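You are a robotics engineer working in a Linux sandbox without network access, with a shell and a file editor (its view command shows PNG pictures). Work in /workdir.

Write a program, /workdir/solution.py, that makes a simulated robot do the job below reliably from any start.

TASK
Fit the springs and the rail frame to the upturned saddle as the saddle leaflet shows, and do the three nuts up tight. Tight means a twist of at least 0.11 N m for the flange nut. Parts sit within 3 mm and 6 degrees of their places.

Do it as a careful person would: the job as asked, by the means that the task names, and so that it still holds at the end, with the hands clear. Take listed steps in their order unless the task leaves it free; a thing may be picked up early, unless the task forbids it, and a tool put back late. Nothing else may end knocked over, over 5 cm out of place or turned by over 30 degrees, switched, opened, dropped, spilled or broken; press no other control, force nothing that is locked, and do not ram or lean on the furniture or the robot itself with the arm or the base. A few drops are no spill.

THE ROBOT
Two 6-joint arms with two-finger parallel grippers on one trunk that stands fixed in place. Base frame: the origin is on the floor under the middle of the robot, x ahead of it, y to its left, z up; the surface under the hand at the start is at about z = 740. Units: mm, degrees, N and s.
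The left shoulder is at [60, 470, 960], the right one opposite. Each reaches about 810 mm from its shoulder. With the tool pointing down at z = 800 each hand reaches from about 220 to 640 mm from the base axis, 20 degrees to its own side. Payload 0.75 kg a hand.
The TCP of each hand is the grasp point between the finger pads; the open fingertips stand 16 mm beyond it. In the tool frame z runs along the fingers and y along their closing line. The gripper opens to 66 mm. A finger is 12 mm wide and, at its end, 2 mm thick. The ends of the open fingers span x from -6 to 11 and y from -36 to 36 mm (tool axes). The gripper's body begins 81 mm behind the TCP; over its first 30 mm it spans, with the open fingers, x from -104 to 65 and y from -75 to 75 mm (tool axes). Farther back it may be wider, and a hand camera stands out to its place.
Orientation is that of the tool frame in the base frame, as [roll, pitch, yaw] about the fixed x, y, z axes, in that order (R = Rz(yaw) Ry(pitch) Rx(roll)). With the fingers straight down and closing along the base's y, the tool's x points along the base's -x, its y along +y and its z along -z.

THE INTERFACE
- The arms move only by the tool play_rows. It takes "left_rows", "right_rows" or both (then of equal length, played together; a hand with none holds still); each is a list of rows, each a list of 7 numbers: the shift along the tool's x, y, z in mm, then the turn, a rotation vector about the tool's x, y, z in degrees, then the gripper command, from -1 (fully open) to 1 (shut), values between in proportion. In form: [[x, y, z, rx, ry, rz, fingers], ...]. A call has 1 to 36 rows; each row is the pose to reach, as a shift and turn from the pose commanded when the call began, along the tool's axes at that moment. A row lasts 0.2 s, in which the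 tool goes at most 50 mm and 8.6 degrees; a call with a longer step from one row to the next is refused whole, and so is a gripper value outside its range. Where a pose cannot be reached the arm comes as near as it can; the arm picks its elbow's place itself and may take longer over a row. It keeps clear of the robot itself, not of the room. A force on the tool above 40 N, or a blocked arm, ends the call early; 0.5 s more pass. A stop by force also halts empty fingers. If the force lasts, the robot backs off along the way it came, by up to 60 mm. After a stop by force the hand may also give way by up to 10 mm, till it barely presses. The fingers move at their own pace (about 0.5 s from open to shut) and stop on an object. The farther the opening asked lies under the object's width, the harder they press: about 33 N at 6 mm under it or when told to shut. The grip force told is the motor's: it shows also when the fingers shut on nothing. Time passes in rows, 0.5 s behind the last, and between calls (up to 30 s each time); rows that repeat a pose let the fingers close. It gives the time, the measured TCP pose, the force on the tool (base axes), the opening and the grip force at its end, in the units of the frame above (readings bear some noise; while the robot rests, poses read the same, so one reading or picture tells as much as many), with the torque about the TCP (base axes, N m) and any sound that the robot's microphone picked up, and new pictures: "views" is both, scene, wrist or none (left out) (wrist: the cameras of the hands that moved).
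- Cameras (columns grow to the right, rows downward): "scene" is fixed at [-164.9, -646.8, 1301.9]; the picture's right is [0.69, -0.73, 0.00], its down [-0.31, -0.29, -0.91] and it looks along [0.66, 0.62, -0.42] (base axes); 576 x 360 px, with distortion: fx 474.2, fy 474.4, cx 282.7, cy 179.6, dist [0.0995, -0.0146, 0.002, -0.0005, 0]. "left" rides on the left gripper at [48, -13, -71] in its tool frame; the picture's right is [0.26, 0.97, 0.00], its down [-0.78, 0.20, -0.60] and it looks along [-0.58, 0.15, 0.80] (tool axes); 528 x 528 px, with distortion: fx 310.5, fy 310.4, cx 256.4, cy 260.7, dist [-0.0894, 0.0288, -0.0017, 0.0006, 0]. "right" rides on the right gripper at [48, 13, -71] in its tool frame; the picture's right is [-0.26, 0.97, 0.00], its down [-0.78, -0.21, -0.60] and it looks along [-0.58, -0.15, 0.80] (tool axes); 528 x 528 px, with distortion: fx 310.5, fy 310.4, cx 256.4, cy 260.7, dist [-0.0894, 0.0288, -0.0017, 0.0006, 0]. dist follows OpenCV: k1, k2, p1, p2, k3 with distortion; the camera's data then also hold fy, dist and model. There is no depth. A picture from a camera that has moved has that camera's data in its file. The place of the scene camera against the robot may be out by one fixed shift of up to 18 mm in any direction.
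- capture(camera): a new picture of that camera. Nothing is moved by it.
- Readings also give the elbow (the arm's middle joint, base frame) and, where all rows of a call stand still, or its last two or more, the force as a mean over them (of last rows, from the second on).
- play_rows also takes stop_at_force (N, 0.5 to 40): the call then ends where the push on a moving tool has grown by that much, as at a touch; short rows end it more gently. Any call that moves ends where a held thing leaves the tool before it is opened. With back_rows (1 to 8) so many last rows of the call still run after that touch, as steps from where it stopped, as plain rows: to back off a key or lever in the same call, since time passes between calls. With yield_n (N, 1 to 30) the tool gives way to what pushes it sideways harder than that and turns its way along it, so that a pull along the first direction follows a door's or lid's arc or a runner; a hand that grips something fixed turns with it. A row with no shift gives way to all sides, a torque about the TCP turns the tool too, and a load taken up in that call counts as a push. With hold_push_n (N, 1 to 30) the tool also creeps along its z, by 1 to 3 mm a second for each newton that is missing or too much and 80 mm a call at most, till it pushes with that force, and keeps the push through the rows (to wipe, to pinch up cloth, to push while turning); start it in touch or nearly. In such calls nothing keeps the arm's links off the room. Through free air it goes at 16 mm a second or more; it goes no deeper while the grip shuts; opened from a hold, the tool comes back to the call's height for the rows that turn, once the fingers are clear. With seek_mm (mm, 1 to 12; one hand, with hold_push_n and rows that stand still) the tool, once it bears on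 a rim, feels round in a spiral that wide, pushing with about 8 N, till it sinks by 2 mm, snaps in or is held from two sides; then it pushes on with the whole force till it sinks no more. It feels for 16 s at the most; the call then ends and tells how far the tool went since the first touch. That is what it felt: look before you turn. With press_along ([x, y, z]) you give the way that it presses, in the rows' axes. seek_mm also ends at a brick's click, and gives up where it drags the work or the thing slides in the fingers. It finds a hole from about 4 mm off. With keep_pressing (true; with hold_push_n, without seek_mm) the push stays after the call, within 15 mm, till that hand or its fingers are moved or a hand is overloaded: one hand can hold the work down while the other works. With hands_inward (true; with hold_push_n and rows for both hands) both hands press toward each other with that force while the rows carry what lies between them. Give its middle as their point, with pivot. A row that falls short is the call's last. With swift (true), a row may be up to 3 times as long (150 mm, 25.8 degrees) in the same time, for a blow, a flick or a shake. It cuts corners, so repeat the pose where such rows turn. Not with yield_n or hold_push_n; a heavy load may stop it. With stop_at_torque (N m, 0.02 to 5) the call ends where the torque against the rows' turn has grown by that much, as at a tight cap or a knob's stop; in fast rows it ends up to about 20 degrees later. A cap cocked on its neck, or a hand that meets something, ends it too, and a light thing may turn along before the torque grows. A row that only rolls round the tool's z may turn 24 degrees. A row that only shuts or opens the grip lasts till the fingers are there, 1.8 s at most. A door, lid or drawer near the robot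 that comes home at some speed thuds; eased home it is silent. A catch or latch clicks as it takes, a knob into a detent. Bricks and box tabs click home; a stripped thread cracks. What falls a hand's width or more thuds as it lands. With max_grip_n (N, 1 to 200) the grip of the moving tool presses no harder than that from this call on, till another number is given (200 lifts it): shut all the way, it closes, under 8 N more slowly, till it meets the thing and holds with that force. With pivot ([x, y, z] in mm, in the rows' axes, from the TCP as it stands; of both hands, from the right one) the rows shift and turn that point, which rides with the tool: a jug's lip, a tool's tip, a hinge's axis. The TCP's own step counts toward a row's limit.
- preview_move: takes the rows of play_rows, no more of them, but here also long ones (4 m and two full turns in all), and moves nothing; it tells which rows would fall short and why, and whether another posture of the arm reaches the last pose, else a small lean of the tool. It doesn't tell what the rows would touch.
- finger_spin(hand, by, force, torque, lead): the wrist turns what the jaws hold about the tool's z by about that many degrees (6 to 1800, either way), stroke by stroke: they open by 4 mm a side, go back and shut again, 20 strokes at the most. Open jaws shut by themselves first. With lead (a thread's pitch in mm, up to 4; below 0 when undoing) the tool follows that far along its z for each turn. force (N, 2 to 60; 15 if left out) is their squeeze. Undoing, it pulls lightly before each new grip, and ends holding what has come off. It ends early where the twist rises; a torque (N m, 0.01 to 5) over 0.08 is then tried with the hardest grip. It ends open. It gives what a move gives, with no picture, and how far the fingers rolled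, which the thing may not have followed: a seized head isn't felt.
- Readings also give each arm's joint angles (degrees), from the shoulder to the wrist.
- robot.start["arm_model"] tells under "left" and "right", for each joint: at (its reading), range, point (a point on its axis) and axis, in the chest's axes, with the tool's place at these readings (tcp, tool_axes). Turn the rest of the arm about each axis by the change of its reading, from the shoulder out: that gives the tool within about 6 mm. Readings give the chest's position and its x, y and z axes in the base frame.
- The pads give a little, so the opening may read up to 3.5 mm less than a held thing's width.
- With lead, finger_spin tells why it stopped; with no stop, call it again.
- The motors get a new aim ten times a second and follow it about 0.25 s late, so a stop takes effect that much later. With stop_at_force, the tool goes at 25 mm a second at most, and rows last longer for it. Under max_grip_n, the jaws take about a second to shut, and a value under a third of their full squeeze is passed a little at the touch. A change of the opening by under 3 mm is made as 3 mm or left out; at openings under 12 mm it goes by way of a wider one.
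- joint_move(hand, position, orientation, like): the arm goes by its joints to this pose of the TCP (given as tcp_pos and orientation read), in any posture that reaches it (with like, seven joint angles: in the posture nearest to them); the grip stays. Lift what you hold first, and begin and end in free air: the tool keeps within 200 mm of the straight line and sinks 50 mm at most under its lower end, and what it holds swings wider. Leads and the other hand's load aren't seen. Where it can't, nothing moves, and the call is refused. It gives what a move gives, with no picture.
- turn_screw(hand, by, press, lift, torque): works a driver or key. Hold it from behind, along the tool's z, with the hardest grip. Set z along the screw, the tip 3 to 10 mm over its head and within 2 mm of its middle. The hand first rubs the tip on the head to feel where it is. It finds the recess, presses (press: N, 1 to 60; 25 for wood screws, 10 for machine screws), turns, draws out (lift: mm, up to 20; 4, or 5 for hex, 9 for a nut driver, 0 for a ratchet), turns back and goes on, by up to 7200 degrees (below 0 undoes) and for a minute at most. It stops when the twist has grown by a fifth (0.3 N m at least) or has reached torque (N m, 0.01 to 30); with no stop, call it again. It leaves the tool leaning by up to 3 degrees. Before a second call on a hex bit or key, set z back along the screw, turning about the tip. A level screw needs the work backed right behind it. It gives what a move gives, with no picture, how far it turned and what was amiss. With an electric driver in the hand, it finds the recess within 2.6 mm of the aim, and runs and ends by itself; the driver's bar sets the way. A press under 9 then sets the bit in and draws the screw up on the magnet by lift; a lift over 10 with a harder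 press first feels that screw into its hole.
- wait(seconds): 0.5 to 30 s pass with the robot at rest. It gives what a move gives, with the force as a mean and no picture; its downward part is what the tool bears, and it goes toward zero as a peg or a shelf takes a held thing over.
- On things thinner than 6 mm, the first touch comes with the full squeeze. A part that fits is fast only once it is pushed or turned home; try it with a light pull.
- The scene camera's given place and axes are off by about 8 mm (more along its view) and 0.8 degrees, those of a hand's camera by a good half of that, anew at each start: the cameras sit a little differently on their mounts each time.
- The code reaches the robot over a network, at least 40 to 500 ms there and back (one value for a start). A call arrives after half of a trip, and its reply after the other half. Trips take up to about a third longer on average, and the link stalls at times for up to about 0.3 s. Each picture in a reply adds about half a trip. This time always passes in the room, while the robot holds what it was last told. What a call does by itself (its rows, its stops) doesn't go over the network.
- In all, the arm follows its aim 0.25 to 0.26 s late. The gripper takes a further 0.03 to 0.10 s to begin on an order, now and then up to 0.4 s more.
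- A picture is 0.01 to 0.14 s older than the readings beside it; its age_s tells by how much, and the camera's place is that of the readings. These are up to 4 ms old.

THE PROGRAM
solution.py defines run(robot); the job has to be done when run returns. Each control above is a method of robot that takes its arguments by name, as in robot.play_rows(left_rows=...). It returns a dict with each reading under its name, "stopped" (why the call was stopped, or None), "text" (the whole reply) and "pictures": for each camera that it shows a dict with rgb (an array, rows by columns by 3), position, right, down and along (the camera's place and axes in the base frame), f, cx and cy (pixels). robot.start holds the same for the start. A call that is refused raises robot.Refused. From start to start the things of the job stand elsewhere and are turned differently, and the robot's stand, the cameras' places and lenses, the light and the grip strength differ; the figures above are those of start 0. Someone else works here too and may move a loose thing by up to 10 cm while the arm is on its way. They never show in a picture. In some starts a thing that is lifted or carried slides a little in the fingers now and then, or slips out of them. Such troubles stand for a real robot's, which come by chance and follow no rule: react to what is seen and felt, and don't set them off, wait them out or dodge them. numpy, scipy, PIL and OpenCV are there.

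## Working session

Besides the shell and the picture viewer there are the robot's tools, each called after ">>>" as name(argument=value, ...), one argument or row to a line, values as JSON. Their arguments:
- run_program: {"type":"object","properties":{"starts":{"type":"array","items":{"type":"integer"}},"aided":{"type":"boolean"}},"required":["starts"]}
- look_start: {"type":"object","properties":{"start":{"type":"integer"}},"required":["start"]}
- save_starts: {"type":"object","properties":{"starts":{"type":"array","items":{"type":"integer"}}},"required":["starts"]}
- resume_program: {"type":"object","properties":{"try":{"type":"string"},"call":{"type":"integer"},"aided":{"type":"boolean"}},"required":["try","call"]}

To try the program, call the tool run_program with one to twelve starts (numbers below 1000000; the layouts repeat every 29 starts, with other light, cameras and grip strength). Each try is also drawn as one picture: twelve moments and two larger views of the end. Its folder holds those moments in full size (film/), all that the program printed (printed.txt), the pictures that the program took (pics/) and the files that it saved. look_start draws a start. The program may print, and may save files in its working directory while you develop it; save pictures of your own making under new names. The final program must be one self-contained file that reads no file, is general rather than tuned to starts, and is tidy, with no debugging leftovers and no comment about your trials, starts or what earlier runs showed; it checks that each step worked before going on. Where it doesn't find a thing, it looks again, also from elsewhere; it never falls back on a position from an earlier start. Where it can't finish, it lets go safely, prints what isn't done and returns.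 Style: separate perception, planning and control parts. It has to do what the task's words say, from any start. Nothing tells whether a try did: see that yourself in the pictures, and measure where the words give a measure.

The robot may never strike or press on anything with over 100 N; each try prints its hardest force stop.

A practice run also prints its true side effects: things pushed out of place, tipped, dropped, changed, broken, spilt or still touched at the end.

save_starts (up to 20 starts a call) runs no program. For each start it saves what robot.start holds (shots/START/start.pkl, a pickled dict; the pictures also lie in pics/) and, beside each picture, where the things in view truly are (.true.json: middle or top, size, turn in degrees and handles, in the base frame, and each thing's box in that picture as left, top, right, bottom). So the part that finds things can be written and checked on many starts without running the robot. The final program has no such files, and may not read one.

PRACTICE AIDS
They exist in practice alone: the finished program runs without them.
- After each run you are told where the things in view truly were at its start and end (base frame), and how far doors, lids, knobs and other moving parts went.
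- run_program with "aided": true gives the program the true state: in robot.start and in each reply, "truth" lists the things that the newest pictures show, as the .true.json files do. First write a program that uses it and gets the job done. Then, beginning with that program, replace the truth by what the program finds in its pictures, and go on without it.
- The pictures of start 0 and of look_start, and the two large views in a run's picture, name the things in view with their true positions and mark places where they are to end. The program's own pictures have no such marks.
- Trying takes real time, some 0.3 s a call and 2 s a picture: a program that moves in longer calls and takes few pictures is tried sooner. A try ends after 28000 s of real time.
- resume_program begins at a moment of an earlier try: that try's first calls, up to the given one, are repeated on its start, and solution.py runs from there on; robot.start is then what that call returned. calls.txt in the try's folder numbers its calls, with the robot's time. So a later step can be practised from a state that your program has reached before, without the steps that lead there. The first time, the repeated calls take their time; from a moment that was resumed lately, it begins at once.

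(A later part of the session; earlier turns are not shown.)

```bash
cd /workdir && ls && ls src dev && wc -l src/* && cat src/80_arm.py
```

```text
dev
old
pics
runs
shots
solution.py
src
start0
tmp
dev:
__pycache__
base.py
build.sh
click.py
curve.py
curve2.py
curvetest.py
dev_solution.py
draw.py
drops.py
droptest.py
err.py
fingerfit.py
geo.py
geofit.py
hooks.py
kin.py
load.py
nutsheet.py
nuttest.py
off.py
ov.py
peek.py
picsheet.py
plot.py
sfm.py
sheet.py
short.py
springtest.py
t.sh
t_cmp.py
t_col.py
t_cup.py
t_cup2.py
t_detect.py
t_disc.py
t_disc2.py
t_disc3.py
t_disc4.py
t_disc5.py
t_fall.py
t_fing.py
t_frame.py
t_fric.py
t_fric2.py
t_fric3.py
t_fric4.py
t_gate.py
t_hand.py
t_hold.py
t_hold2.py
t_hold3.py
t_lay.py
t_lay2.py
t_leaf.py
t_mount2.py
t_mount3.py
t_mount4.py
t_mounts.py
t_nut.py
t_nutmodel.py
t_nuts.py
t_ortho.py
t_pick.py
t_plan.py
t_reach.py
t_refit.py
t_ring.py
t_seat.py
t_seat2.py
t_seat3.py
t_slide.py
t_slide2.py
t_slide3.py
t_slips.py
t_sp.py
t_spig.py
t_spring.py
t_thread.py
t_tight.py
t_tip.py
t_z.py
t_zoomfit.py
tiptest.py
travel.py
unused.py
verify.py
zv.py

src:
10_geometry.py
20_solids.py
30_picture.py
40_kit.py
50_kinematics.py
60_scene.py
70_planning.py
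80_arm.py
85_handling.py
87_nuts.py
90_job.py
   110 src/10_geometry.py
   217 src/20_solids.py
   251 src/30_picture.py
   324 src/40_kit.py
   132 src/50_kinematics.py
   379 src/60_scene.py
   370 src/70_planning.py
   255 src/80_arm.py
   194 src/85_handling.py
   147 src/87_nuts.py
   272 src/90_job.py
  2651 total
# ======================================================================================
# Control: one arm
# ======================================================================================


class Setback(Exception):
    """A step did not go as planned."""


def grip_for(opening):
    return float(np.clip(1 - 2 * opening / FULL_OPENING, -1, 1))


class Lag:
    """How far each joint stays behind its aim: by its sag, and by its friction while it moves."""

    SPREAD, SCATTER, MOST = 0.15, 0.2, 0.6

    def __init__(self):
        self.bias, self.doubt = np.zeros(6), np.full(6, self.SPREAD ** 2)
        self.borne, self.astray = np.zeros(6), False

    def sag(self, joints):
        upper, hand = np.cos(np.radians([joints[1], joints[1] + joints[2] + joints[4]]))
        return self.bias - self.borne + (0, -0.4 - 1.1 * upper, -0.37, 0, -0.33 * hand, 0)

    @staticmethod
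    def friction(joints):
        return np.array([0.1, 0.4 + 0.5 * np.cos(np.radians(joints[1])), 0.33, 0.09, 0.17, 0.07])

    def moved(self, change):
        """What was learnt holds near one posture only."""
        kept = np.exp(-length(change[:5]) / 80)
        self.bias, self.doubt = kept * self.bias, kept ** 2 * self.doubt + (1 - kept ** 2) * self.SPREAD ** 2

    def learn(self, aim, joints, heading):
        surprise, friction = aim - joints - self.sag(joints), self.friction(joints)
        surprise -= np.where(heading != 0, heading * friction, np.clip(surprise, -friction - 0.2, friction + 0.2))
        gain = self.doubt / (self.doubt + self.SCATTER ** 2)
        self.bias = np.clip(self.bias + gain * np.clip(surprise, -0.8, 0.8), -self.MOST, self.MOST)
        self.doubt = np.where(heading != 0, 1 - gain, 1) * self.doubt + 0.05 ** 2

    def taken_over(self, joints):
        """After a stop the robot takes the measured pose for its aim, and bears the sag by itself."""
        self.borne, self.astray = self.borne + self.sag(joints), True


class Arm:
    """Moves an arm to true poses on the board, in spite of its friction and its false readings."""

    def __init__(self, robot, side, scene):
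        self.robot, self.side, self.scene = robot, side, scene
        self.linkage, self.hand = Linkage(robot.start, side), HANDS[side]
        self.mount, self.finger_views, self.wood = MOUNTS[side], [], 0.4
        self.errors, self.oriented = ArmErrors(self.linkage, self.mount, np.eye(4)), False
        self.joints = self.linkage.solve(read_pose(robot.start, side))
        self.lag, self.grip, self.held, self.hold = Lag(), -1.0, None, None
        self.aim = self.joints + self.lag.sag(self.joints)
        self._read(robot.start)

    # ---- poses

    @property
    def tool(self):
        return self.tool_for(self.joints)

    @property
    def tip(self):
        return carry(self.tool, FINGERTIP)

    @property
    def shoulder(self):
        return carry(self.errors.base, self.linkage.shoulder)

    @property
    def twist(self):
        """The torque against a clockwise turn of the hand, in N m."""
        return -float(np.dot(self.reply[self.side + "_torque"], self.linkage.tool(self.joints)[:3, 2]))

    def tool_for(self, joints):
        return self.errors.camera(joints) @ inverse(self.mount)

    def joints_for(self, tool):
        return self.errors.joints_for(tool @ self.mount)

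    # ---- calls

    def _call(self, control, **arguments):
        try:
            self._read(getattr(self.robot, control)(**arguments))
        except self.robot.Refused as refusal:
            raise Setback(f"the {self.side} arm refused a move: {refusal}") from None

    def _read(self, reply):
        joints = self.linkage.solve(read_pose(reply, self.side))
        self.errors.moved(joints - self.joints)
        self.reply, self.joints = reply, joints
        self.opening = float(reply[self.side + "_opening"])

    def _play(self, aims, **options):
        """Sends joint aims as rows. Tells whether all were played."""
        origin = inverse(self.linkage.tool(self.aim))
        steps = [origin @ self.linkage.tool(aim) for aim in aims]
        rows = [[*map(float, step[:3, 3]), *map(float, rotvec_of(step)), self.grip] for step in steps]
        self._call("play_rows", **{self.side + "_rows": rows}, **options)
        whole = not self.reply["stopped"] and "out of reach" not in self.reply["text"]
        self.aim = np.array(aims[-1])
        if not whole:
            self.aim = self.joints.copy()
            self.lag.taken_over(self.joints)
        return whole

    def jump(self, tool):
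        """Goes by the joints through free air; after that the motors' aim is known exactly."""
        joints = self.joints_for(tool)
        aim = joints + Lag().sag(joints)
        target = self.linkage.tool(aim)
        angles = Rotation.from_matrix(target[:3, :3]).as_euler("xyz", degrees=True)
        self._call("joint_move", hand=self.side, position=target[:3, 3].tolist(), orientation=angles.tolist(),
                   like=[float(angle) for angle in self.reply[self.side + "_joint angles"]])
        self.lag, self.aim = Lag(), aim

    def follow(self, path, step=30.0, swing_step=6.2, opening=None, look=False, learn=True, **options):
        """Follows joint angles, leading each joint by its friction, and then lets the friction go slack.

        The fingers go to `opening` first. Tells whether the arm got to the end.
        """
        rows = paced(self.linkage, path, step, swing_step)
        self.lag.moved(rows[-1] - self.joints)
        heading, mark, aims = np.zeros(6), self.joints, []
        if opening is not None:
            self.grip, aims = grip_for(opening), [self.aim]
        for joints in rows:
            moving = np.abs(joints - mark) > 0.04
            heading, mark = np.where(moving, np.sign(joints - mark), heading), np.where(moving, joints, mark)
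            aims.append(joints + self.lag.sag(joints) + heading * self.lag.friction(joints))
        arrival = aims[-1]
        aims += [arrival, arrival, rows[-1] + self.lag.sag(rows[-1])]
        pieces = np.array_split(aims, 1 + (len(aims) - 1) // 36)
        for piece in pieces:
            views = {"views": "wrist"} if look and piece is pieces[-1] else {}
            if not self._play(piece, **views, **options):
                return False
        if learn:
            self.lag.learn(arrival, self.joints, heading)
        return True

    def _proceed(self, path, options):
        if not self.follow(path, **options):
            raise Setback(f"the {self.side} arm was stopped on its way ({self.reply['stopped'] or 'out of reach'})")
        return self.see() if options.get("look") else None

    def go(self, tool, **options):
        """Goes along a straight line."""
        path = straight_path(self, self.tool, tool)
        if np.abs(path[-1] - path[0]).max() > 100:
            raise Setback(f"the {self.side} arm would have to swing round close to the work")
        return self._proceed(path, options)

    def travel(self, tool, margin=20.0, **options):
        """Goes to a pose over whatever is in the way."""
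        return self._proceed(way_over(self, tool, self.scene.obstacles(), margin), options)

    def rise(self, height, look=False):
        """Goes up into free air, and there regains a known aim if that was lost."""
        astray = self.lag.astray
        picture = self.go(within_reach(self, raised(self.tool, height)), step=12, learn=False, look=look and not astray)
        if astray:
            self.jump(self.tool)
        return self.look() if look and astray else picture

    def _joint_slopes(self, point):
        """For each joint, how far a point of the hand shifts per degree, and the joint's axis."""
        _, points, axes = self.linkage.chain(self.joints + self.errors.offset)
        points, axes = carry(self.errors.base, points), axes @ self.errors.base[:3, :3].T
        return np.radians(np.cross(axes, point - points)), axes

    def _move_joints(self, change, **options):
        return self._proceed([self.joints, self.joints + change], {"look": True, "learn": False, **options})

    def nudge(self, point, shift, twist=0.0):
        """Shifts a point of the hand a little sideways by the wrist alone, whose friction is least."""
        shifts, axes = self._joint_slopes(point)
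        change = np.linalg.lstsq(np.c_[shifts[3:, :2], axes[3:, 2]].T, np.r_[shift[:2], twist], rcond=None)[0]
        return self._move_joints(np.r_[0, 0, 0, np.clip(change, -3, 3)])

    def dip_way(self, point):
        """Where a point of the hand goes for each mm of a dip."""
        shift = self._joint_slopes(point)[0][1]
        return shift / -shift[2]

    def dip(self, point, depth):
        """Lowers a point of the hand by the shoulder alone, so that it keeps to one arc however the joint sticks."""
        return self._move_joints(np.eye(6)[1] * depth / -self._joint_slopes(point)[0][1, 2], step=3)

    def turn_on(self, change):
        """Moves the joints' aim on by a change, whatever holds them back."""
        return self._play([self.aim + change] * 2)

    def set_opening(self, opening):
        self.grip = grip_for(opening)
        self._play([self.aim])

    # ---- seeing

    def picture(self):
        """The picture of the last reply, at the pose that the readings suggest."""
        picture = Picture(self.reply["pictures"][self.side])
        if self.opening > 60 and self.held is None and len(self.finger_views) < 6:
            self.finger_views.append((copy.copy(picture), self.opening))
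            self.mount = fit_mount(self.side, self.finger_views)
        picture.pose = self.errors.camera(self.joints)
        picture.free = free_of_fingers(picture, self.mount, self.opening)
        return picture

    def see(self):
        """The picture of the last reply, placed by what it shows of the board."""
        picture, errors = self.picture(), self.errors
        fit = self.scene.locate_camera(picture, errors.spread(self.joints), self._held_before)
        if fit.count > 150 and fit.share < 0.36:
            errors = errors.doubting_base(10, 3)
            fit = self.scene.locate_camera(picture, errors.spread(self.joints), self._held_before)
            if fit.share < 0.45:
                self.oriented = False
                raise Setback("the board is not where it was")
        if fit.share >= 0.36 and fit.support > 25:
            self.errors, picture.pose = errors, fit.pose
            errors.learn(self.joints, fit)
            self.scene.follow_saddle(fit)
        self.scene.judge_wood(picture, self.wood)
        self.wood = picture.wood
        return picture

    def _held_before(self, camera):
        return [self.held.at(camera @ inverse(self.mount) @ self.hold)] if self.held else []

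    def look(self, place=True):
        self._play([self.aim], views="wrist")
        return self.see() if place else None

    def find_board(self):
        """Looks for the saddle in the last picture, with no knowledge of where the board is."""
        picture, best = self.picture(), None
        picture.pose = self.linkage.tool(self.joints) @ self.mount
        for _, saddle in saddle_guesses(picture):
            errors = ArmErrors(self.linkage, self.mount, self.scene.saddle.pose @ inverse(saddle)).doubting_base(10, 5)
            picture.pose = errors.camera(self.joints)
            fit = self.scene.locate_camera(picture, errors.spread(self.joints))
            if fit.share > 0.52 and fit.support > (best[0].support if best else 160):
                best = fit, errors
        if best:
            self.errors, self.oriented = best[1], True
            self.errors.learn(self.joints, best[0])
```

```bash
cd /workdir && cat src/85_handling.py
```

```text
# ======================================================================================
# Control: taking a part and putting it in its place
# ======================================================================================


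class Handling:
    """One arm's work on one part, along a planned move."""

    # How far a part may sit off in the fingers, along and about the tool's axes: as taken, and after a slide.
    # A slide cannot be seen on a spring, which looks the same a coil further on, or on the small nut.
    USUAL_PLAY = [(1.0, 0.4, 1.0, 1.0, 2.5, 1.0), (3.0, 0.5, 3.0, 1.5, 8.0, 3.0)]
    PLAY = {NUT: [(0.6, 0.4, 0.5, 1.0, 1.0, 1.0)],
            **dict.fromkeys((LARGE_SPRING, NOSE_SPRING), [(0.3, 0.4, 0.3, 0.8, 0.3, 0.3)])}

    def __init__(self, move):
        self.move, self.arm, self.scene, self.part = move, move.arm, move.arm.scene, move.source.part
        self.kind, self.grips = self.part.kind, move.source.grips
        self.steady_hold, self.anchor, self.place = None, None, None
        self.aimed = move.source.where @ move.grip      # the tool's pose at the berth in hand

    # ---- taking

    def take(self):
        arm, part, grip = self.arm, self.part, self.move.grip
        part.pose = self.move.source.where
        arm.grip = -1.0
        self._resight(arm.travel(within_reach(arm, self._before_grip(55)), 25, look=True), 4.0)
        arm.grip = grip_for(self.grips.opening)
        cover = part.surface()[0][:, 2].max() - carry(part.pose @ grip, FINGERTIP)[2]
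        self._resight(arm.go(self._before_grip(np.clip(cover + 5, 10, 18)), step=15, look=True), 1.5, close=True)
        target = part.pose @ grip
        for attempt in range(3):
            arm.go(target, step=8, learn=attempt == 0)
            if length((inverse(target) @ arm.tool)[:3, 3] * (0.8, 0.5, 1)) < 1.5:
                break
        arm.set_opening(0)
        self.scene.loose.remove(part)
        arm.held, arm.hold = part, inverse(arm.tool) @ part.pose
        arm.hold[1, 3] = inverse(grip)[1, 3]
        self.steady_hold = arm.hold
        self._check_grip()
        self._find_in_hand(arm.rise(30, look=True))

    def _before_grip(self, distance):
        """The tool that far from its grip: along the part's own axis if it stands, even aslant, else straight above."""
        way = self.part.pose[:3, 2] if self.part.pose[2, 2] > 0.7 else Z_AXIS
        return shifted(self.part.pose @ self.move.grip, distance * way)

    def _resight(self, picture, doubt, close=False):
        fit = self.scene.pin_down(self.part, [picture], doubt)
        standing_spring = not self.part.sharp and not self.part.lying
        glinting = 0.2 if self.kind is NUT and self.part.lying else 0.1 * (close and standing_spring)
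        if fit.share < self.part.least_share - glinting:
            raise Setback(f"the {self.kind.name} is not where it was")
        if self.part.sharp or standing_spring or unit(fit.pose[:3, 3] - picture.eye)[2] < -0.75:
            self.part.pose = fit.pose

    @property
    def gripped(self):
        return self.arm.held is self.part and -4.5 < self.arm.opening - self.grips.width < 3.0

    def _check_grip(self):
        if not self.gripped:
            raise Setback(f"the {self.kind.name} is not held rightly")

    def _find_in_hand(self, picture):
        """Measures how the part sits in the fingers, also if it has slid. Tells whether it was seen there."""
        arm = self.arm
        self._check_grip()
        tool = picture.pose @ inverse(arm.mount)
        where = tool @ nudged(arm.hold, 0.5 * twist_between(arm.hold, self.steady_hold))

        def fit_within(sigmas):
            spread = np.kron(np.eye(2), tool[:3, :3]) * sigmas
            spread[:3] += np.radians(np.cross(spread[3:].T, where[:3, 3] - carry(tool, FINGERTIP))).T
            return fit_body(self.part.at(where), [picture], self.scene.bodies(), spread)

        fits = [fit_within(sigmas) for sigmas in self.PLAY.get(self.kind, self.USUAL_PLAY)]
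        near, wide = fits[0], fits[-1]
        if wide.share > max(near.share + 0.12, self.kind.least_share) and wide.support > near.support:
            arm.hold = self.steady_hold = inverse(tool) @ wide.pose
        elif near.share > 0.8 * self.kind.least_share:
            arm.hold = inverse(tool) @ near.pose
        return max(near.share, wide.share) > 0.7 * self.kind.least_share

    # ---- putting

    def put_on(self, step):
        """Puts the part on the saddle and lets go. Gives a picture of the place."""
        self._head_for(self.scene.saddle, self.move.goal, step.gates[0] - step.drop + 18)
        step.tried = True
        for gate in step.gates:
            self._thread(gate - step.drop)
        self._lower(4.0)
        self._let_go()
        self.scene.saddle_touched()
        return self.arm.rise(35, look=True)

    def set_down(self, goal):
        """Stands the part on the board."""
        self._head_for(self.scene.board, goal, 40)
        self._align(9, 4.0)
        self._lower(1.0)
        self._let_go()
        self.scene.loose.append(self.part)
        self._resight(self.arm.rise(45, look=True), 2.0)

    def tip_out(self):
        """Lets the part go aslant just over the board, so that it falls on its other side."""
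        self._head_for(self.scene.board, self.move.goal, 30)
        self.arm.go(self._tool_for(0), step=10)
        self._let_go()
        self.arm.rise(45)

    def _head_for(self, anchor, goal, height):
        self.anchor, self.place = anchor, inverse(anchor.pose) @ goal
        self.place = pose(self.place[:3, 3], turn(swing(self.place[:3, 2], Z_AXIS) * (anchor is self.scene.saddle))
                          @ self.place[:3, :3])
        self.aimed = goal @ self.move.grip
        self.arm.travel(self._tool_for(height * Z_AXIS), 12)

    def _goal(self, shift):
        return shifted(self.anchor.pose @ self.place, shift)

    def _tool_for(self, shift):
        return within_reach(self.arm, self._goal(shift) @ inverse(self.arm.hold))

    @property
    def _where(self):
        return self.arm.tool @ self.arm.hold

    @property
    def _offset(self):
        """Of the held part from its place."""
        return self._where[:3, 3] - self._goal(0)[:3, 3]

    @property
    def _height(self):
        """Over its place, of whichever eye of the held part is the last to get onto its stud."""
        eyes = np.array(EYES.get(self.kind, [(0, 0, 0)]), float)
        return float(np.max((carry(self._where, eyes) - carry(self._goal(0), eyes))[:, 2] + eyes[:, 2]))

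    def _align(self, height, tolerance, line=lambda height: height * Z_AXIS):
        """Brings the part to about a height over its place, and there onto a line that leads to it."""
        arm = self.arm
        picture = arm.go(self._tool_for(line(height)), step=10, look=True)
        for tries_left in range(5, -1, -1):
            self._find_in_hand(picture)
            miss = twist_between(self._where, self._goal(line(self._offset[2])))
            twist = miss[5] if self.kind.period > 60 else 0.0
            posed = -2.5 < self._offset[2] - height < 4 and length(miss[3:5]) < 3
            if (posed and length(np.r_[miss[:2], twist]) < tolerance) or not tries_left:
                break
            if posed and length(miss[:2]) < 4:
                picture = arm.nudge(self._where[:3, 3], miss[:3], twist)
            else:
                picture = arm.go(self._tool_for(line(height)), step=10, look=True)
        if length(miss[:2]) > tolerance + 3:
            raise Setback(f"the {self.kind.name} cannot be brought over its place")

    def _thread(self, gate):
        """Gets the part over what it meets at the height `gate`, trying round about if it does not go."""
        arm, ahead = self.arm, bearing(-self.arm.tool[:3, 0])
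        tolerance, search, passed, play = (0.7, 1.1, 3.5, 4.5) if self.part.sharp else (1.2, 2.2, 2.3, 7.0)
        for aside in [np.zeros(3)] + [search * spin(2, ahead + angle)[:, 0] for angle in (0, 180, 60, 240, 120, 300)]:
            way = arm.dip_way(self._goal(gate * Z_AXIS)[:3, 3])
            self._align(gate + 4.5, tolerance, lambda height: aside + (gate - 1) * Z_AXIS + (gate - 1 - height) * way)
            seen = self._dip(self._height - gate + 9)
            if seen and -passed <= self._height - gate < -1.2:
                seen = self._dip(8)
            if seen and self._height < gate - passed and length(self._offset[:2]) < play:
                return
            arm.rise(gate + 8 - self._offset[2])
        raise Setback(f"the {self.kind.name} does not go onto its stud")

    def _dip(self, depth):
        self.scene.saddle_touched()
        return self._find_in_hand(self.arm.dip(self._where[:3, 3], depth))

    def _lower(self, slack):
        """Lowers the part to its place, pushing a little more if it stops short."""
        for push in (0, 4):
            if self._offset[2] > slack * (0.5 if push == 0 else 1):
                self.scene.saddle_touched()
                self._find_in_hand(self.arm.go(self._tool_for(-push * Z_AXIS), step=6, learn=False, look=True))

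    def _let_go(self):
        arm = self.arm
        self.part.pose = self._where
        arm.follow([arm.joints, arm.joints], learn=False)
        arm.set_opening(self.grips.opening)
        arm.held = None
```

```bash
cd /workdir && cat src/90_job.py
```

```text
# ======================================================================================
# The job
# ======================================================================================


class Job:
    PATIENCE = 8        # setbacks in one step
    OVERVIEWS = [(450, 40), (450, -80), (450, 160), (520, 0), (400, -40)]       # base frame
    SIGHTS = {"left": [(-120, 130), (70, 130), (70, 310), (-120, 330)],
              "right": [(-120, -60), (80, -40), (70, -240), (-100, -300)]}
    CLOSE_SIGHTS = [(x, y) for x, ys in ((-165, range(-360, 361, 144)), (-25, range(360, -361, -144)),
                                         (115, range(-360, 361, 144))) for y in ys]
    LOOKS = ((FRAME,), (LARGE_SPRING,), (LOWER_CUP, UPPER_CUP), (BRACE,), (NOSE_SPRING,), (NUT,))

    def __init__(self, robot):
        self.scene = Scene()
        self.arms = [Arm(robot, side, self.scene) for side in ("left", "right")]
        self.steps, self.slack_nuts = leaflet_steps(), []
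        self.handling, self.surveyed, self.trouble = None, False, None

    def undone(self):
        return ([f"the {step.name} is not fitted" for step in self.steps]
                + [f"the {step.name} is not tight" for step, _ in self.slack_nuts])

    def run(self):
        setbacks = 0
        while self.undone() and setbacks < self.PATIENCE:
            try:
                if setbacks:
                    self.recover()
                self.handling = None
                if self.steps:
                    self.fit_next(setbacks)
                else:
                    self.tighten_next(setbacks)
                setbacks = 0
            except (Setback, np.linalg.LinAlgError) as setback:
                print(f"Setback: {setback}.")
                setbacks, self.surveyed = setbacks + 1, False
                if self.handling:
                    arm, aimed = self.handling.arm, self.handling.aimed
                    self.scene.shunned.append((arm, aimed))
                    self.trouble = on_floor(arm.tip if arm.held else carry(aimed, FINGERTIP))
        self.stand_clear()

    # ---- looking

    def orient(self, arm):
        """Finds the board from above, if the arm has lost it or not yet seen it."""
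        if arm.oriented:
            return
        arm.errors = ArmErrors(arm.linkage, arm.mount, np.eye(4))
        known = [carry(inverse(other.errors.base), (-25, 20, 0))[:2] for other in self.arms if other.oriented]
        for index, (x, y) in enumerate(known + self.OVERVIEWS):
            tool = viewpoint(arm, np.array([x, y, TABLE_Z + 30]), 330, 20 * (index % 3))
            if tool is not None and not arm.oriented:
                arm.jump(tool)
                arm.look(place=False)
                arm.find_board()
        if not arm.oriented:
            raise Setback("the saddle cannot be found")

    def survey(self, effort, known=()):
        """Finds the loose parts anew; looks closer, and from other sides, while one that is needed is missing."""
        pictures = []
        for arm in self.arms:
            self.make_room(arm)
            if not arm.oriented:
                self.orient(arm)
                pictures.append(arm.see())
            pictures += self.view(arm, [(x, y, 10) for x, y in self.SIGHTS[arm.side]], 300, 0)
        trouble = self.trouble if effort else None
        if trouble is not None:
            pictures += self.close_views(trouble)
        self.scene.loose = list(known)
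        self.list_parts(pictures, trouble)
        for arm, sign in zip(self.arms, (1, -1)):
            if any(self.missing(kinds) > 0 for kinds in self.LOOKS):
                self.make_room(arm)
                sights = [(x, y, 10) for x, y in self.CLOSE_SIGHTS if sign * y > 0]
                pictures = pictures[-14:] + self.view(arm, sights, 230, (30, -30, 0)[effort % 3])
                self.list_parts(pictures, None)
        self.surveyed = True

    def list_parts(self, pictures, trouble):
        """Lists the needed parts that the pictures show plainly; for the rest, looks closely wherever they may be."""
        scene = self.scene
        leads = {kinds: scene.discover(kinds[0], pictures, self.missing(kinds)) for kinds in self.LOOKS if self.missing(kinds) > 0}
        for kinds, guesses in leads.items():
            for guess in guesses[:self.missing(kinds) + 1]:
                if self.missing(kinds) > 0 and not scene.overlaps(guess):
                    pictures = pictures + self.close_views(guess.middle)
                    scene.discover_near(kinds[0], pictures, self.missing(kinds), guess.middle, 45)
            if self.missing(kinds) > 0 and trouble is not None:
                scene.discover_near(kinds[0], pictures, self.missing(kinds), trouble, 110)

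    def close_views(self, point):
        """Pictures of a point from above and from two sides."""
        for arm in sorted(self.arms, key=lambda arm: length(arm.shoulder - point) + length(arm.tip - point) / 2):
            self.make_room(arm)
            self.orient(arm)
            pictures = [picture for turn_by, lean in ((-55, 15), (0, -5), (55, 15))
                        for picture in self.view(arm, [point], 190, turn_by, lean)]
            if pictures:
                return pictures
        return [arm.look()]

    def view(self, arm, points, distance, turn_by=0.0, lean=-5.0):
        tools = [viewpoint(arm, np.array(point, float), distance, turn_by, lean) for point in points]
        balls, arm.grip = self.scene.obstacles(), -1.0
        return [arm.travel(tool, 15, look=True) for tool in tools
                if tool is not None and clearance(arm.hand, tool, (FULL_OPENING,), balls) > 12]

    def inspect(self, part):
        """Looks closely, from several sides, for a part that may be on the saddle. Gives its pose, or None."""
        where, top = None, part.top
        if not part.sharp:
            return self.scene.find_on_saddle(part, self.close_views(top))
        arms = sorted(self.arms, key=lambda arm: length(arm.tip - top))
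        for arm, (distance, turn_by) in itertools.product(arms, ((165, 0), (185, 45))):
            self.make_room(arm)
            self.orient(arm)
            for picture in self.view(arm, [top], distance, turn_by):
                seen = self.scene.find_on_saddle(part, [picture])
                if seen is not None and sits(seen, part.pose):
                    return seen
                if seen is not None and seen[2, 3] > part.pose[2, 3] - 2:
                    where = seen
        return where

    def missing(self, kinds):
        return sum(step.kind in kinds for step in self.steps) - sum(part.kind in kinds for part in self.scene.loose)

    # ---- working

    def fit_next(self, effort):
        step, misplaced = self.steps[0], []
        if step.tried and effort:
            part = Part(step.kind, self.scene.saddle.pose @ step.place)
            part.pose = self.inspect(part)
            if self.accept(step, part):
                return
            misplaced = [] if part.pose is None else [part]
        if not self.surveyed or not any(part.kind is step.kind for part in self.scene.loose):
            self.survey(effort, misplaced)
        part, picture = self.bring(step, misplaced or self.parts_for(step))
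        part.pose = shifted(part.pose, (self.scene.saddle.pose @ step.place - part.pose)[:3, 3])
        part.pose = self.scene.find_on_saddle(part, [picture] + ([] if part.sharp else self.close_views(part.top)))
        if not self.accept(step, part):
            raise Setback(f"the {step.name} is not seen in its place")

    def parts_for(self, step):
        """The loose parts that will do for a step; if none lies the right way up, one is turned over."""
        kinds = next(kinds for kinds in self.LOOKS if step.kind in kinds)
        for _ in range(4):
            parts = [part for part in self.scene.loose if part.kind is step.kind and part.upright]
            spares = [part for part in self.scene.loose
                      if part.kind is step.kind or (part.kind in kinds and self.missing([part.kind]) < 0)]
            if parts:
                return parts
            move = plan_tipping(self.scene, self.arms, [part for part in spares if part.kind in TIPPING_GRIPS])
            if move is None:
                break
            self.take(move).tip_out()
            spot = on_floor(move.goal[:3, 3])
            self.scene.discover_near(kinds[0], self.close_views(spot), 1, spot, 70)
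        raise Setback(f"no {step.kind.name} is found that can be put the right way up")

    def bring(self, step, parts):
        """Puts one of the parts on the saddle, if need be by way of rests on the board. Gives it, and a picture of it."""
        for _ in range(4):
            place = raised(self.scene.saddle.pose @ step.place, step.drop)
            plan = plan_move(self.scene, self.arms, parts, place, step.gates[0] + 12)
            if plan is None:
                break
            move, direct = plan
            handling = self.take(move)
            if direct:
                return handling.part, handling.put_on(step)
            handling.set_down(move.goal)
        raise Setback(f"the {step.kind.name} cannot be brought to its place")

    def take(self, move):
        self.make_room(move.arm)
        self.handling = Handling(move)
        self.handling.take()
        return self.handling

    def accept(self, step, part):
        """Counts the step as done if the part was seen in its place, and tells whether it was."""
        if part.pose is None or not sits(part.pose, self.scene.saddle.pose @ step.place):
            return False
        self.scene.add_fitted(part, step.place)
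        self.steps.remove(step)
        if part.kind is NUT:
            self.slack_nuts.append((step, part))
        return True

    def tighten_next(self, effort):
        step, nut = self.slack_nuts[0]
        for arm in self.arms:
            if not arm.oriented:
                self.make_room(arm)
                self.orient(arm)
        if effort and self.inspect(nut) is None:
            self.scene.fitted.remove(nut)
            self.trouble = on_floor(nut.middle)
            self.steps.append(self.slack_nuts.pop(0)[0])
            raise Setback(f"the {step.name} is not there any more")
        strokes = Strokes(self.scene, self.arms, nut)
        if np.isinf(strokes.cost):
            raise Setback(f"the {step.name} cannot be reached")
        self.make_room(strokes.arm)
        tightening = Tightening(strokes, nut)
        tightening.run()
        self.slack_nuts.pop(0)
        print(f"The {step.name} is tight: the twist reads {tightening.twist:.2f} N m.")

    # ---- keeping out of the way

    def park(self, arm):
        home = tool_at(np.array([300.0, 380.0 if arm.side == "left" else -380.0, 990.0]), 0)
        if length((arm.linkage.tool(arm.joints) - home)[:3, 3]) < 60:
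            return
        if arm.oriented:
            arm.travel(arm.errors.base @ home, 25)
        else:
            arm.jump(arm.errors.base @ home)

    def make_room(self, arm):
        for other in self.arms:
            if other is not arm:
                self.park(other)

    def recover(self):
        """Frees both hands and lifts them clear of the work."""
        for arm in self.arms:
            if arm.held and self.handling.gripped:
                arm.rise(max(125 - (arm.tool @ arm.hold)[2, 3], 5))
                self.orient(arm)
                self.set_aside(arm)
            elif arm.held or arm.grip > 0.9:
                arm.held = None
                arm.set_opening(min(arm.opening + 14, FULL_OPENING))
            if arm.lag.astray or arm.tip[2] < 135:
                arm.rise(max(135 - arm.tip[2], 10))

    def set_aside(self, arm):
        move = self.handling.move

        def cost(berth):
            return berth.leaving[self.arms.index(arm), move.family] + length((berth.where[:3, 3] - arm.tip)[:2]) / 150

        berths = [berth.examine(self.scene) for berth in sorted(rests(self.scene, move.source), key=cost)[:6]]
        self.handling.set_down(move.goal_at(min(berths + [move.source], key=cost)))

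    def stand_clear(self):
        for _ in range(3):
            try:
                self.recover()
                for arm in self.arms:
                    self.park(arm)
                return
            except (Setback, np.linalg.LinAlgError) as setback:
                print(f"Setback: {setback}.")


def run(robot):
    job = Job(robot)
    job.run()
    undone = job.undone()
    print("Not done: " + "; ".join(undone) + "." if undone else "The saddle is assembled and its three nuts are tight.")
```

```bash
cd /workdir && cat src/70_planning.py
```

```text
# ======================================================================================
# Planning: where the tool goes
# ======================================================================================

DOWN = np.diag([-1.0, 1.0, -1.0])
LEAST_ELBOW = 24.0


def tool_at(tip, yaw, pitch=0.0):
    """The tool with its fingertips at a point, pointing down and by `pitch` toward `yaw`."""
    rotation = spin(2, yaw) @ spin(1, -pitch) @ DOWN
    return pose(tip - rotation @ FINGERTIP, rotation)


def raised(poses, height):
    return pose((0, 0, height)) @ poses


def excess(values, scale):
    return (np.maximum(values, 0) / scale) ** 2


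def strain(arm, tools):
    """How awkward a pose, or each of a stack of poses, is for an arm: 0 is easy, infinite out of reach."""
    joints = arm.joints_for(tools)
    room = np.minimum(joints - arm.linkage.low, arm.linkage.high - joints)
    _, _, elbow, forearm, wrist, roll = joints.T
    on_base = inverse(arm.errors.base) @ tools
    corners = on_base[..., :3, :3] @ arm.hand.corners.T + on_base[..., :3, 3:]
    off_stand = np.maximum(corners[..., 0, :] - STAND_FRONT, corners[..., 2, :] - STAND_TOP).min(-1)
    reachable = (elbow > LEAST_ELBOW) & (wrist > 14) & (room.min(-1) > 4) & (np.abs(forearm) < 110) & (off_stand > 10)
    cost = excess(45 - elbow, 20) + excess(40 - wrist, 15) + excess(30 - room[..., 5], 25) + (roll / 150) ** 2
    return np.where(reachable, cost + excess(28 - off_stand, 10), np.inf)


def outward(arm, point):
    return bearing(np.subtract(point, arm.shoulder))


def viewpoint(arm, point, distance, turn_by=0.0, lean=-5.0):
    """A pose from which the hand's camera sees the point well clear of the fingers."""
    def option(pitch):
        rotation = tool_at(np.zeros(3), outward(arm, point) + turn_by, pitch)[:3, :3]
        tool = pose(point - rotation @ (arm.mount[:3, 3] * (1, 0, 1) + distance * unit((-0.36, 0, 0.93))), rotation)
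        return strain(arm, tool) + ((pitch - lean) / 20) ** 2, tool

    cost, tool = min((option(pitch) for pitch in range(-10, 46, 5)), key=lambda entry: entry[0])
    return tool if np.isfinite(cost) else None


def straight_path(arm, start, end):
    """Joint angles along a straight line of the fingertips. The wrist turns the way its joints allow."""
    first, last = arm.joints_for(start), arm.joints_for(end)
    tips = carry(start, FINGERTIP), carry(end, FINGERTIP)
    count = 2 + int(max(length(tips[1] - tips[0]) / 8, np.abs(last - first).max() / 2))
    twist = twist_between(start, end)
    path = []
    for share in np.linspace(0, 1, count):
        blend = first + share * (last - first)
        near = length(twist[3:]) < 20 and abs(last[5] - first[5]) < 90
        rotation = turn(share * twist[3:]) @ start[:3, :3] if near else arm.tool_for(blend)[:3, :3]
        joints = arm.joints_for(pose(tips[0] + share * (tips[1] - tips[0]) - rotation @ FINGERTIP, rotation))
        usable = np.abs(joints - blend)[3:].max() < 45 and joints[2] > 12 and abs(joints[5]) < 174
        if not usable:
            return [first + share * (last - first) for share in np.linspace(0, 1, count)]
        path.append(joints)
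    return path


def paced(linkage, path, step, swing_step):
    """The path cut into rows of at most so many mm and degrees, with a soft start and end."""
    tools = [linkage.tool(joints) for joints in path]
    twists = np.array([twist_between(a, b) for a, b in zip(tools, tools[1:])])
    costs = np.maximum(np.linalg.norm(twists[:, :3], axis=1) / step, np.linalg.norm(twists[:, 3:], axis=1) / swing_step)
    marks = np.r_[0, np.cumsum(costs + 1e-9)]
    speeds = next(speeds for speeds in (np.minimum(np.minimum(0.45 * np.arange(1, n + 1), 0.3 * np.arange(n, 0, -1)), 1)
                                        for n in itertools.count(1)) if speeds.sum() >= marks[-1])
    stops = np.cumsum(speeds) / speeds.sum() * marks[-1]
    return np.array([np.interp(stops, marks, column) for column in np.transpose(path)]).T


# ======================================================================================
# Planning: grips, room for the hand, and ways over the obstacles
# ======================================================================================

TIP_HALF_WIDTH = 5.5


def finger_points(corners, opening):
    return np.concatenate([(corners + shift) * mirror for mirror, shift in finger_frames(opening)])


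def clearance(hand, tool, openings, balls, between=np.False_):
    """The least gap from the hand to the balls. The fingers ignore those under them or marked as `between`."""
    local = carry(inverse(tool), balls[:, :3])
    gaps = [hull.distance(local) - balls[:, 3] for hull in hand.hulls]
    lowest = carry(tool, finger_points(FINGER_CORNERS[0], openings[0]))[:, 2].min()
    outer = (balls[:, 2] + balls[:, 3] > lowest - 0.8) & ~between
    for opening in openings:
        folded = np.c_[local[outer, 0], np.abs(local[outer, 1]) - opening / 2, local[outer, 2]]
        gaps += [hull.distance(folded) - balls[outer, 3] for hull in FINGER_HULLS]
    return float(np.concatenate(gaps + [[100.0]]).min())


def floor_gaps(tools, opening):
    """How high the fingers and the hand's body are over the board or the table, for each of a stack of poses."""
    def gaps(points):
        points = points @ tools[:, :3, :3].transpose(0, 2, 1) + tools[:, None, :3, 3]
        return (points[..., 2] - floor_height(points)).min(1)

    return gaps(finger_points(FINGER_CORNERS[0], opening)), gaps(np.r_[HANDS["left"].corners, HANDS["right"].corners])


def pinch(point, yaw, pitch):
    """The tool with the lowest corner of its fingertips level with a point between them."""
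    return tool_at(point + TIP_HALF_WIDTH * abs(np.sin(np.radians(pitch))) * Z_AXIS, yaw, pitch)


class Grips:
    """The ways to take a kind of part, as tool poses in its frame.

    spots: where it may be pinched, each with a cost. Grips of one family hold the part alike; `flats` are
    the yaws at which the fingers can close on it; leaning fingers reach `past` the spot.
    """

    def __init__(self, kind, width, spots, yaws=range(0, 360, 15), pitches=range(0, 41, 5), flats=None, own=None, past=0):
        self.width, self.opening = width, width + (18 if kind.evidence == "coil" else 12)
        tools, costs, families, usable = [], [], [], []
        for (index, (point, cost)), yaw, pitch in itertools.product(enumerate(spots), yaws, pitches):
            tool = pinch(point, yaw, pitch) @ pose(past * abs(np.sin(np.radians(pitch))) * Z_AXIS)
            if own is None or min(clearance(hand, tool, (width, self.opening), own) for hand in HANDS.values()) > 1:
                tools.append(tool)
                costs.append(cost + min((pitch / 25) ** 2, 3.0) + (2.5 if past and pitch < -5 else 0.0))
                families.append((index, pitch, yaw % kind.period if kind.period > 60 else 0))
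                usable.append(flats is None or yaw in flats)
        self.tools, self.costs, self.usable = np.array(tools), np.array(costs), np.array(usable)
        self.family = np.unique(families, axis=0, return_inverse=True)[1].ravel()

    def best_of_families(self, costs):
        best = np.full((self.family.max() + 1, len(costs)), np.inf)
        np.minimum.at(best, self.family, costs.T)
        return best.T


class Berth:
    """A pose at which a part is taken or left, going straight up or down by `rise`.

    costs: of each grip for each arm; taking, leaving: the least of each family for each arm.
    """

    def __init__(self, arms, part, where, rise=40.0, grips=None):
        self.arms, self.part, self.where, self.grips = arms, part, where, grips or GRIPS[part.kind]
        self.tools, self.examined = where @ self.grips.tools, False
        fingers, body = floor_gaps(self.tools, self.grips.opening)
        low = np.where((body > 4) & (fingers > -1), excess(14 - body, 5), np.inf)
        askew = excess(np.abs(self.tools[:, 2, 1]) - 0.15, 0.12)        # one finger higher than the other
        self._set_costs(np.array([strain(arm, self.tools) + strain(arm, raised(self.tools, rise)) for arm in arms])
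                        + low + askew + self.grips.costs / 2)

    def _set_costs(self, costs):
        self.costs, self.taking_costs = costs, np.where(self.grips.usable, costs, np.inf)
        self.leaving, self.taking = (self.grips.best_of_families(each) for each in (costs, self.taking_costs))

    def examine(self, scene):
        """Counts the want of room for the hand, and failures of like grips, into the costs."""
        kind, openings, balls = self.part.kind, (self.grips.width, self.grips.opening), scene.obstacles(but=self.part)
        apart = np.linalg.norm(balls[:, :2] - self.where[:2, 3], axis=1)
        near = (apart < 230) & (balls[:, 2] + balls[:, 3] > self.where[2, 3] - 25)
        beneath = apart[near] < (kind.radius + 3 if kind.period <= 60 and self.where[2, 2] > 0.7 else 0)
        balls, crowding = balls[near], np.full(self.costs.shape, np.inf)
        for which, index in np.argwhere(self.costs < min(self.costs.min() + 8, 15)):
            hand, tool = self.arms[which].hand, self.tools[index]
            gap = min(clearance(hand, raised(tool, z), openings, balls, beneath) for z in (0, 14))
            failures = sum(arm is self.arms[which] and length(twist_between(tool, failed) / (40, 40, 40, 22, 22, 22)) < 1
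                           for arm, failed in scene.shunned)
            crowding[which, index] = excess(12 - gap, 5) + excess(2 - gap, 1) + 2 * failures if gap > -1.5 else np.inf
        self._set_costs(self.costs + crowding)
        self.examined = True
        return self

    def grip(self, costs, family):
        return self.grips.tools[np.argmin(np.where(self.grips.family == family, costs, np.inf))]


def on_axis(*levels):
    return [(z * Z_AXIS, cost) for z, cost in levels]


SPRING_PITCHES = [*range(-40, 66, 5), 80, 90]
GRIPS = {
    LOWER_CUP: Grips(LOWER_CUP, 42, on_axis((-3.5, 0), (0.4, 2))),
    UPPER_CUP: Grips(UPPER_CUP, 42, on_axis((2, 0))),
    LARGE_SPRING: Grips(LARGE_SPRING, 39, on_axis((34, 0), (44, 1)), pitches=SPRING_PITCHES, past=5),
    NOSE_SPRING: Grips(NOSE_SPRING, 23.5, on_axis((20, 0), (31, 1)), range(0, 360, 10), SPRING_PITCHES, past=5),
    BRACE: Grips(BRACE, 16, on_axis((-3.5, 0), (0.4, 2)), (0, 180), range(-20, 46, 5)),
    NUT: Grips(NUT, NUT_FLATS, on_axis((3.5, 0)), pitches=range(0, 31, 5), flats=range(30, 360, 60)),
    FRAME: Grips(FRAME, 28.8, [(TUBE * (1, 1, 0) + z * Z_AXIS, cost) for z, cost in ((6, 0), (14.5, 0.5))],
                 range(0, 360, 10), range(-15, 41, 5), own=np.c_[Body(FRAME.solids[:-1], np.eye(4)).surface()])}
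TIPPING_GRIPS = {
    LOWER_CUP: Grips(LOWER_CUP, 42, on_axis((-3.5, 0), (0.4, 2)), pitches=(-40, -35)),
    UPPER_CUP: Grips(UPPER_CUP, 42, on_axis((2, 0)), pitches=(-40, -35)),
    NUT: Grips(NUT, 18, on_axis((-3.3, 0)), range(0, 360, 10), (55, 60, 65, 70, 85, 100, 115, 140, 145, 150), past=6.5)}


class Move:
    """The best way for one arm to carry a part from one berth to another."""

    def __init__(self, source, target):
        totals = source.taking + target.leaving
        which, self.family = np.unravel_index(np.argmin(totals), totals.shape)
        self.arm, self.source, self.target = source.arms[which], source, target
        self.grip = source.grip(source.taking_costs[which], self.family)
        self.goal = self.goal_at(target)

    def goal_at(self, berth):
        """The part's pose at a berth; a round part may be turned to suit the arm."""
        return berth.where @ berth.grip(berth.costs[berth.arms.index(self.arm)], self.family) @ inverse(self.grip)


def free_poses(scene, part, attitudes, margin, count):
    """Some poses, with these attitudes, at which the part has nothing but the board beneath it and around it."""
    skyline, outline = Skyline(scene.obstacles(but=part), margin), part.at(np.eye(4)).surface()[0][::3]

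    def free(where):
        points = carry(where, outline)
        return (np.all(np.abs(points[:, :2]) < BOARD_HALF + 4 - margin) and not floor_height(points).any()
                and skyline.shortfall(points * (1, 1, 0)) <= margin)

    poses = [shifted(attitude, (x, y, 0)) for attitude in attitudes for x in range(-132, 133, 12) for y in range(-340, 341, 17)]
    shuffled = (poses[index] for index in np.random.default_rng(0).permutation(len(poses)))
    return itertools.islice(filter(free, shuffled), count)


def rests(scene, source):
    """Berths on free parts of the board where the part from a berth can be set down."""
    part, kind = source.part, source.part.kind
    yaws = range(0, kind.period, 20) if kind.period > 60 else [0]
    groups = [[flat_pose(0, 0, 0, yaw) @ (FRAME_LYING if kind is FRAME else np.eye(4)) for yaw in yaws]]
    if part.lying:
        groups.append([tilted(kind, (0, 0, kind.radius), 90, yaw) for yaw in range(0, 360, 30)])
    return [Berth(source.arms, part, where, grips=source.grips)
            for attitudes in groups for where in free_poses(scene, part, attitudes, 8.0, 120)]


def cheapest_route(scene, layers):
    """The cost and the berths of the cheapest route through one berth of each layer."""
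    for _ in range(25):
        costs, routes = np.zeros(len(layers[-1])), [[berth] for berth in layers[-1]]
        for here, there in reversed(list(zip(layers, layers[1:]))):
            onward = np.array([berth.leaving.ravel() for berth in there]) + costs[:, None]
            totals = np.array([berth.taking.ravel() for berth in here]) + onward.min(0)
            nexts = onward.argmin(0)[totals.argmin(1)]
            costs, routes = totals.min(1), [[berth] + routes[index] for berth, index in zip(here, nexts)]
        route = routes[costs.argmin()]
        if np.isinf(costs.min()) or all(berth.examined for berth in route):
            return costs.min(), route
        for berth in {berth for berth in route if not berth.examined}:
            berth.examine(scene)
    return cheapest_route(scene, [[berth for berth in layer if berth.examined] for layer in layers])


def plan_move(scene, arms, parts, where, rise):
    """The first move that brings one of the parts toward a pose, and whether it gets there; None if none does."""
    detour, best_cost, best = 4.0, np.inf, None
    ends = [([Berth(arms, part, start).examine(scene) for start in part.like_poses()],
             [Berth(arms, part, where, rise).examine(scene)]) for part in parts]
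    for stops in range(3):
        for sources, targets in ends:
            if best_cost > detour * stops + 1.5:
                between = [rests(scene, sources[0])] * stops if stops else []
                cost, route = cheapest_route(scene, [sources, *between, targets]) if all(between) else (np.inf, None)
                if cost + detour * stops < best_cost:
                    best_cost, best = cost + detour * stops, (Move(*route[:2]), stops == 0)
    return best


def plan_tipping(scene, arms, parts):
    """The first move toward turning one of the parts over; None if there is none.

    A hand that leans back pinches its flange, swings forward as far as the board allows and lets it go aslant.
    """
    best_cost, best = np.inf, None
    for part in parts:
        tilt, height = (max(angle_between(part.pose[:3, 2], Z_AXIS) - 88, 10), 16) if part.kind is NUT else (112, 40)
        attitudes = [tilted(part.kind, (0, 0, height), tilt, yaw) for yaw in range(0, 360, 20)]
        source, *targets = [Berth(arms, part, where, grips=TIPPING_GRIPS[part.kind])
                            for where in [part.pose, *free_poses(scene, part, attitudes, 20.0, 300)]]
        source.examine(scene)
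        for layers in ([[source], targets], [[source], rests(scene, source), targets]):
            cost, route = cheapest_route(scene, layers) if all(layers) else (np.inf, None)
            cost += 3 * part.seated + 6 * len(layers)
            if cost < best_cost:
                best_cost, best = cost, Move(*route[:2])
    return best


class Strokes:
    """The best way to turn a nut: an arm whose hand leans by `pitch` and swings clockwise from `first` to `last`."""

    DEPTH, SPARE, OPENING = 4.0, 12, 27.0       # the fingertips over the nut's foot; spare yaw at both ends

    def __init__(self, scene, arms, nut):
        self.cost, balls = np.inf, scene.obstacles(but=nut)
        foot = nut.pose[:3, 3] - (NUT_SEATS - NUT_SLIDES) * Z_AXIS
        beneath = np.linalg.norm(balls[:, :2] - foot[:2], axis=1) < 15
        for arm, pitch in itertools.product(arms, range(0, 40, 3)):
            yaws = outward(arm, foot) + np.arange(168, -169, -6)
            tools = np.array([pinch(foot + self.DEPTH * Z_AXIS, yaw, pitch) for yaw in yaws])
            costs = np.maximum(strain(arm, tools), strain(arm, raised(tools, 20)))
            for index in np.flatnonzero(np.isfinite(costs)):
                costs[index] += excess(6 - clearance(arm.hand, tools[index], (self.OPENING,), balls, beneath), 2)
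            for sweep in (60, 120, 180, 240, 300):
                windows = np.lib.stride_tricks.sliding_window_view(costs, (sweep + 2 * self.SPARE) // 6 + 1).max(1)
                cost = windows.min() + 240 / sweep + (pitch / 20) ** 2 + pitch * sweep / 1500
                if cost < self.cost:
                    self.cost, self.arm, self.pitch = cost, arm, pitch
                    self.first = yaws[windows.argmin()] - self.SPARE
                    self.last = self.first - sweep


class Skyline:
    """The height of whatever stands within a margin of each place."""

    CELL, LOW, SHAPE = 4.0, np.array([-420.0, -720.0]), (220, 360)

    def __init__(self, balls, margin, least=0.0):
        heights = np.full(self.SHAPE, least, np.float32)
        np.maximum.at(heights, self._cells(balls), balls[:, 2] + balls[:, 3])
        size = 2 * int((margin + 6) / self.CELL) + 1
        self.heights = cv2.dilate(heights, cv2.getStructuringElement(cv2.MORPH_ELLIPSE, (size, size))) + margin

    def _cells(self, points):
        return tuple(np.clip(np.rint((points[:, :2] - self.LOW) / self.CELL).astype(int), 0, np.array(self.SHAPE) - 1).T)

    def shortfall(self, points):
        return float((self.heights[self._cells(points)] - points[:, 2]).max())


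def hand_points(hand, opening):
    """Points all over the lower side of the hand."""
    def edges(corners):
        return np.concatenate([along(a, b, 14) for a, b in itertools.combinations(corners, 2)] + [corners])

    return np.concatenate([finger_points(edges(corners), opening) for corners in FINGER_CORNERS]
                          + [edges(corners) for corners in hand.pieces])


def way_over(arm, end, balls, margin):
    """Joint angles from where the arm is to a pose, arching over the obstacles with what it holds."""
    points = hand_points(arm.hand, arm.opening)
    if arm.held:
        points = np.r_[points, arm.held.at(arm.hold).surface()[0]]
    tools = np.array([arm.tool_for(joints) for joints in straight_path(arm, arm.tool, end)])
    skyline = Skyline(balls, margin, LARGE_SPRING.height - 5)
    heights = np.array([tool[2, 3] + max(skyline.shortfall(carry(tool, points)), 0) for tool in tools])
    heights = np.minimum(np.maximum.accumulate(heights), np.maximum.accumulate(heights[::-1])[::-1])
    run = np.r_[0, np.cumsum(np.linalg.norm(np.diff(tools[:, :2, 3], axis=0), axis=1))]
    heights = np.maximum(heights, (heights - 1.5 * np.abs(run[:, None] - run)).max(1))
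    tools = [within_reach(arm, raised(tool, height - tool[2, 3])) for tool, height in zip(tools, heights)]
    return [arm.joints, *(arm.joints_for(tool) for tool in tools), arm.joints_for(end)]


def within_reach(arm, tool):
    """The pose, leaned outward about the fingertips as far as the arm needs to reach it."""
    tip = carry(tool, FINGERTIP)
    axis = np.cross(unit((tip - arm.shoulder) * (1, 1, 0)), Z_AXIS)
    leaned = (turned_about(tool, tip, angle * axis) for angle in range(0, 40))
    return next((option for option in leaned if arm.joints_for(option)[2] > LEAST_ELBOW - 4), tool)
```

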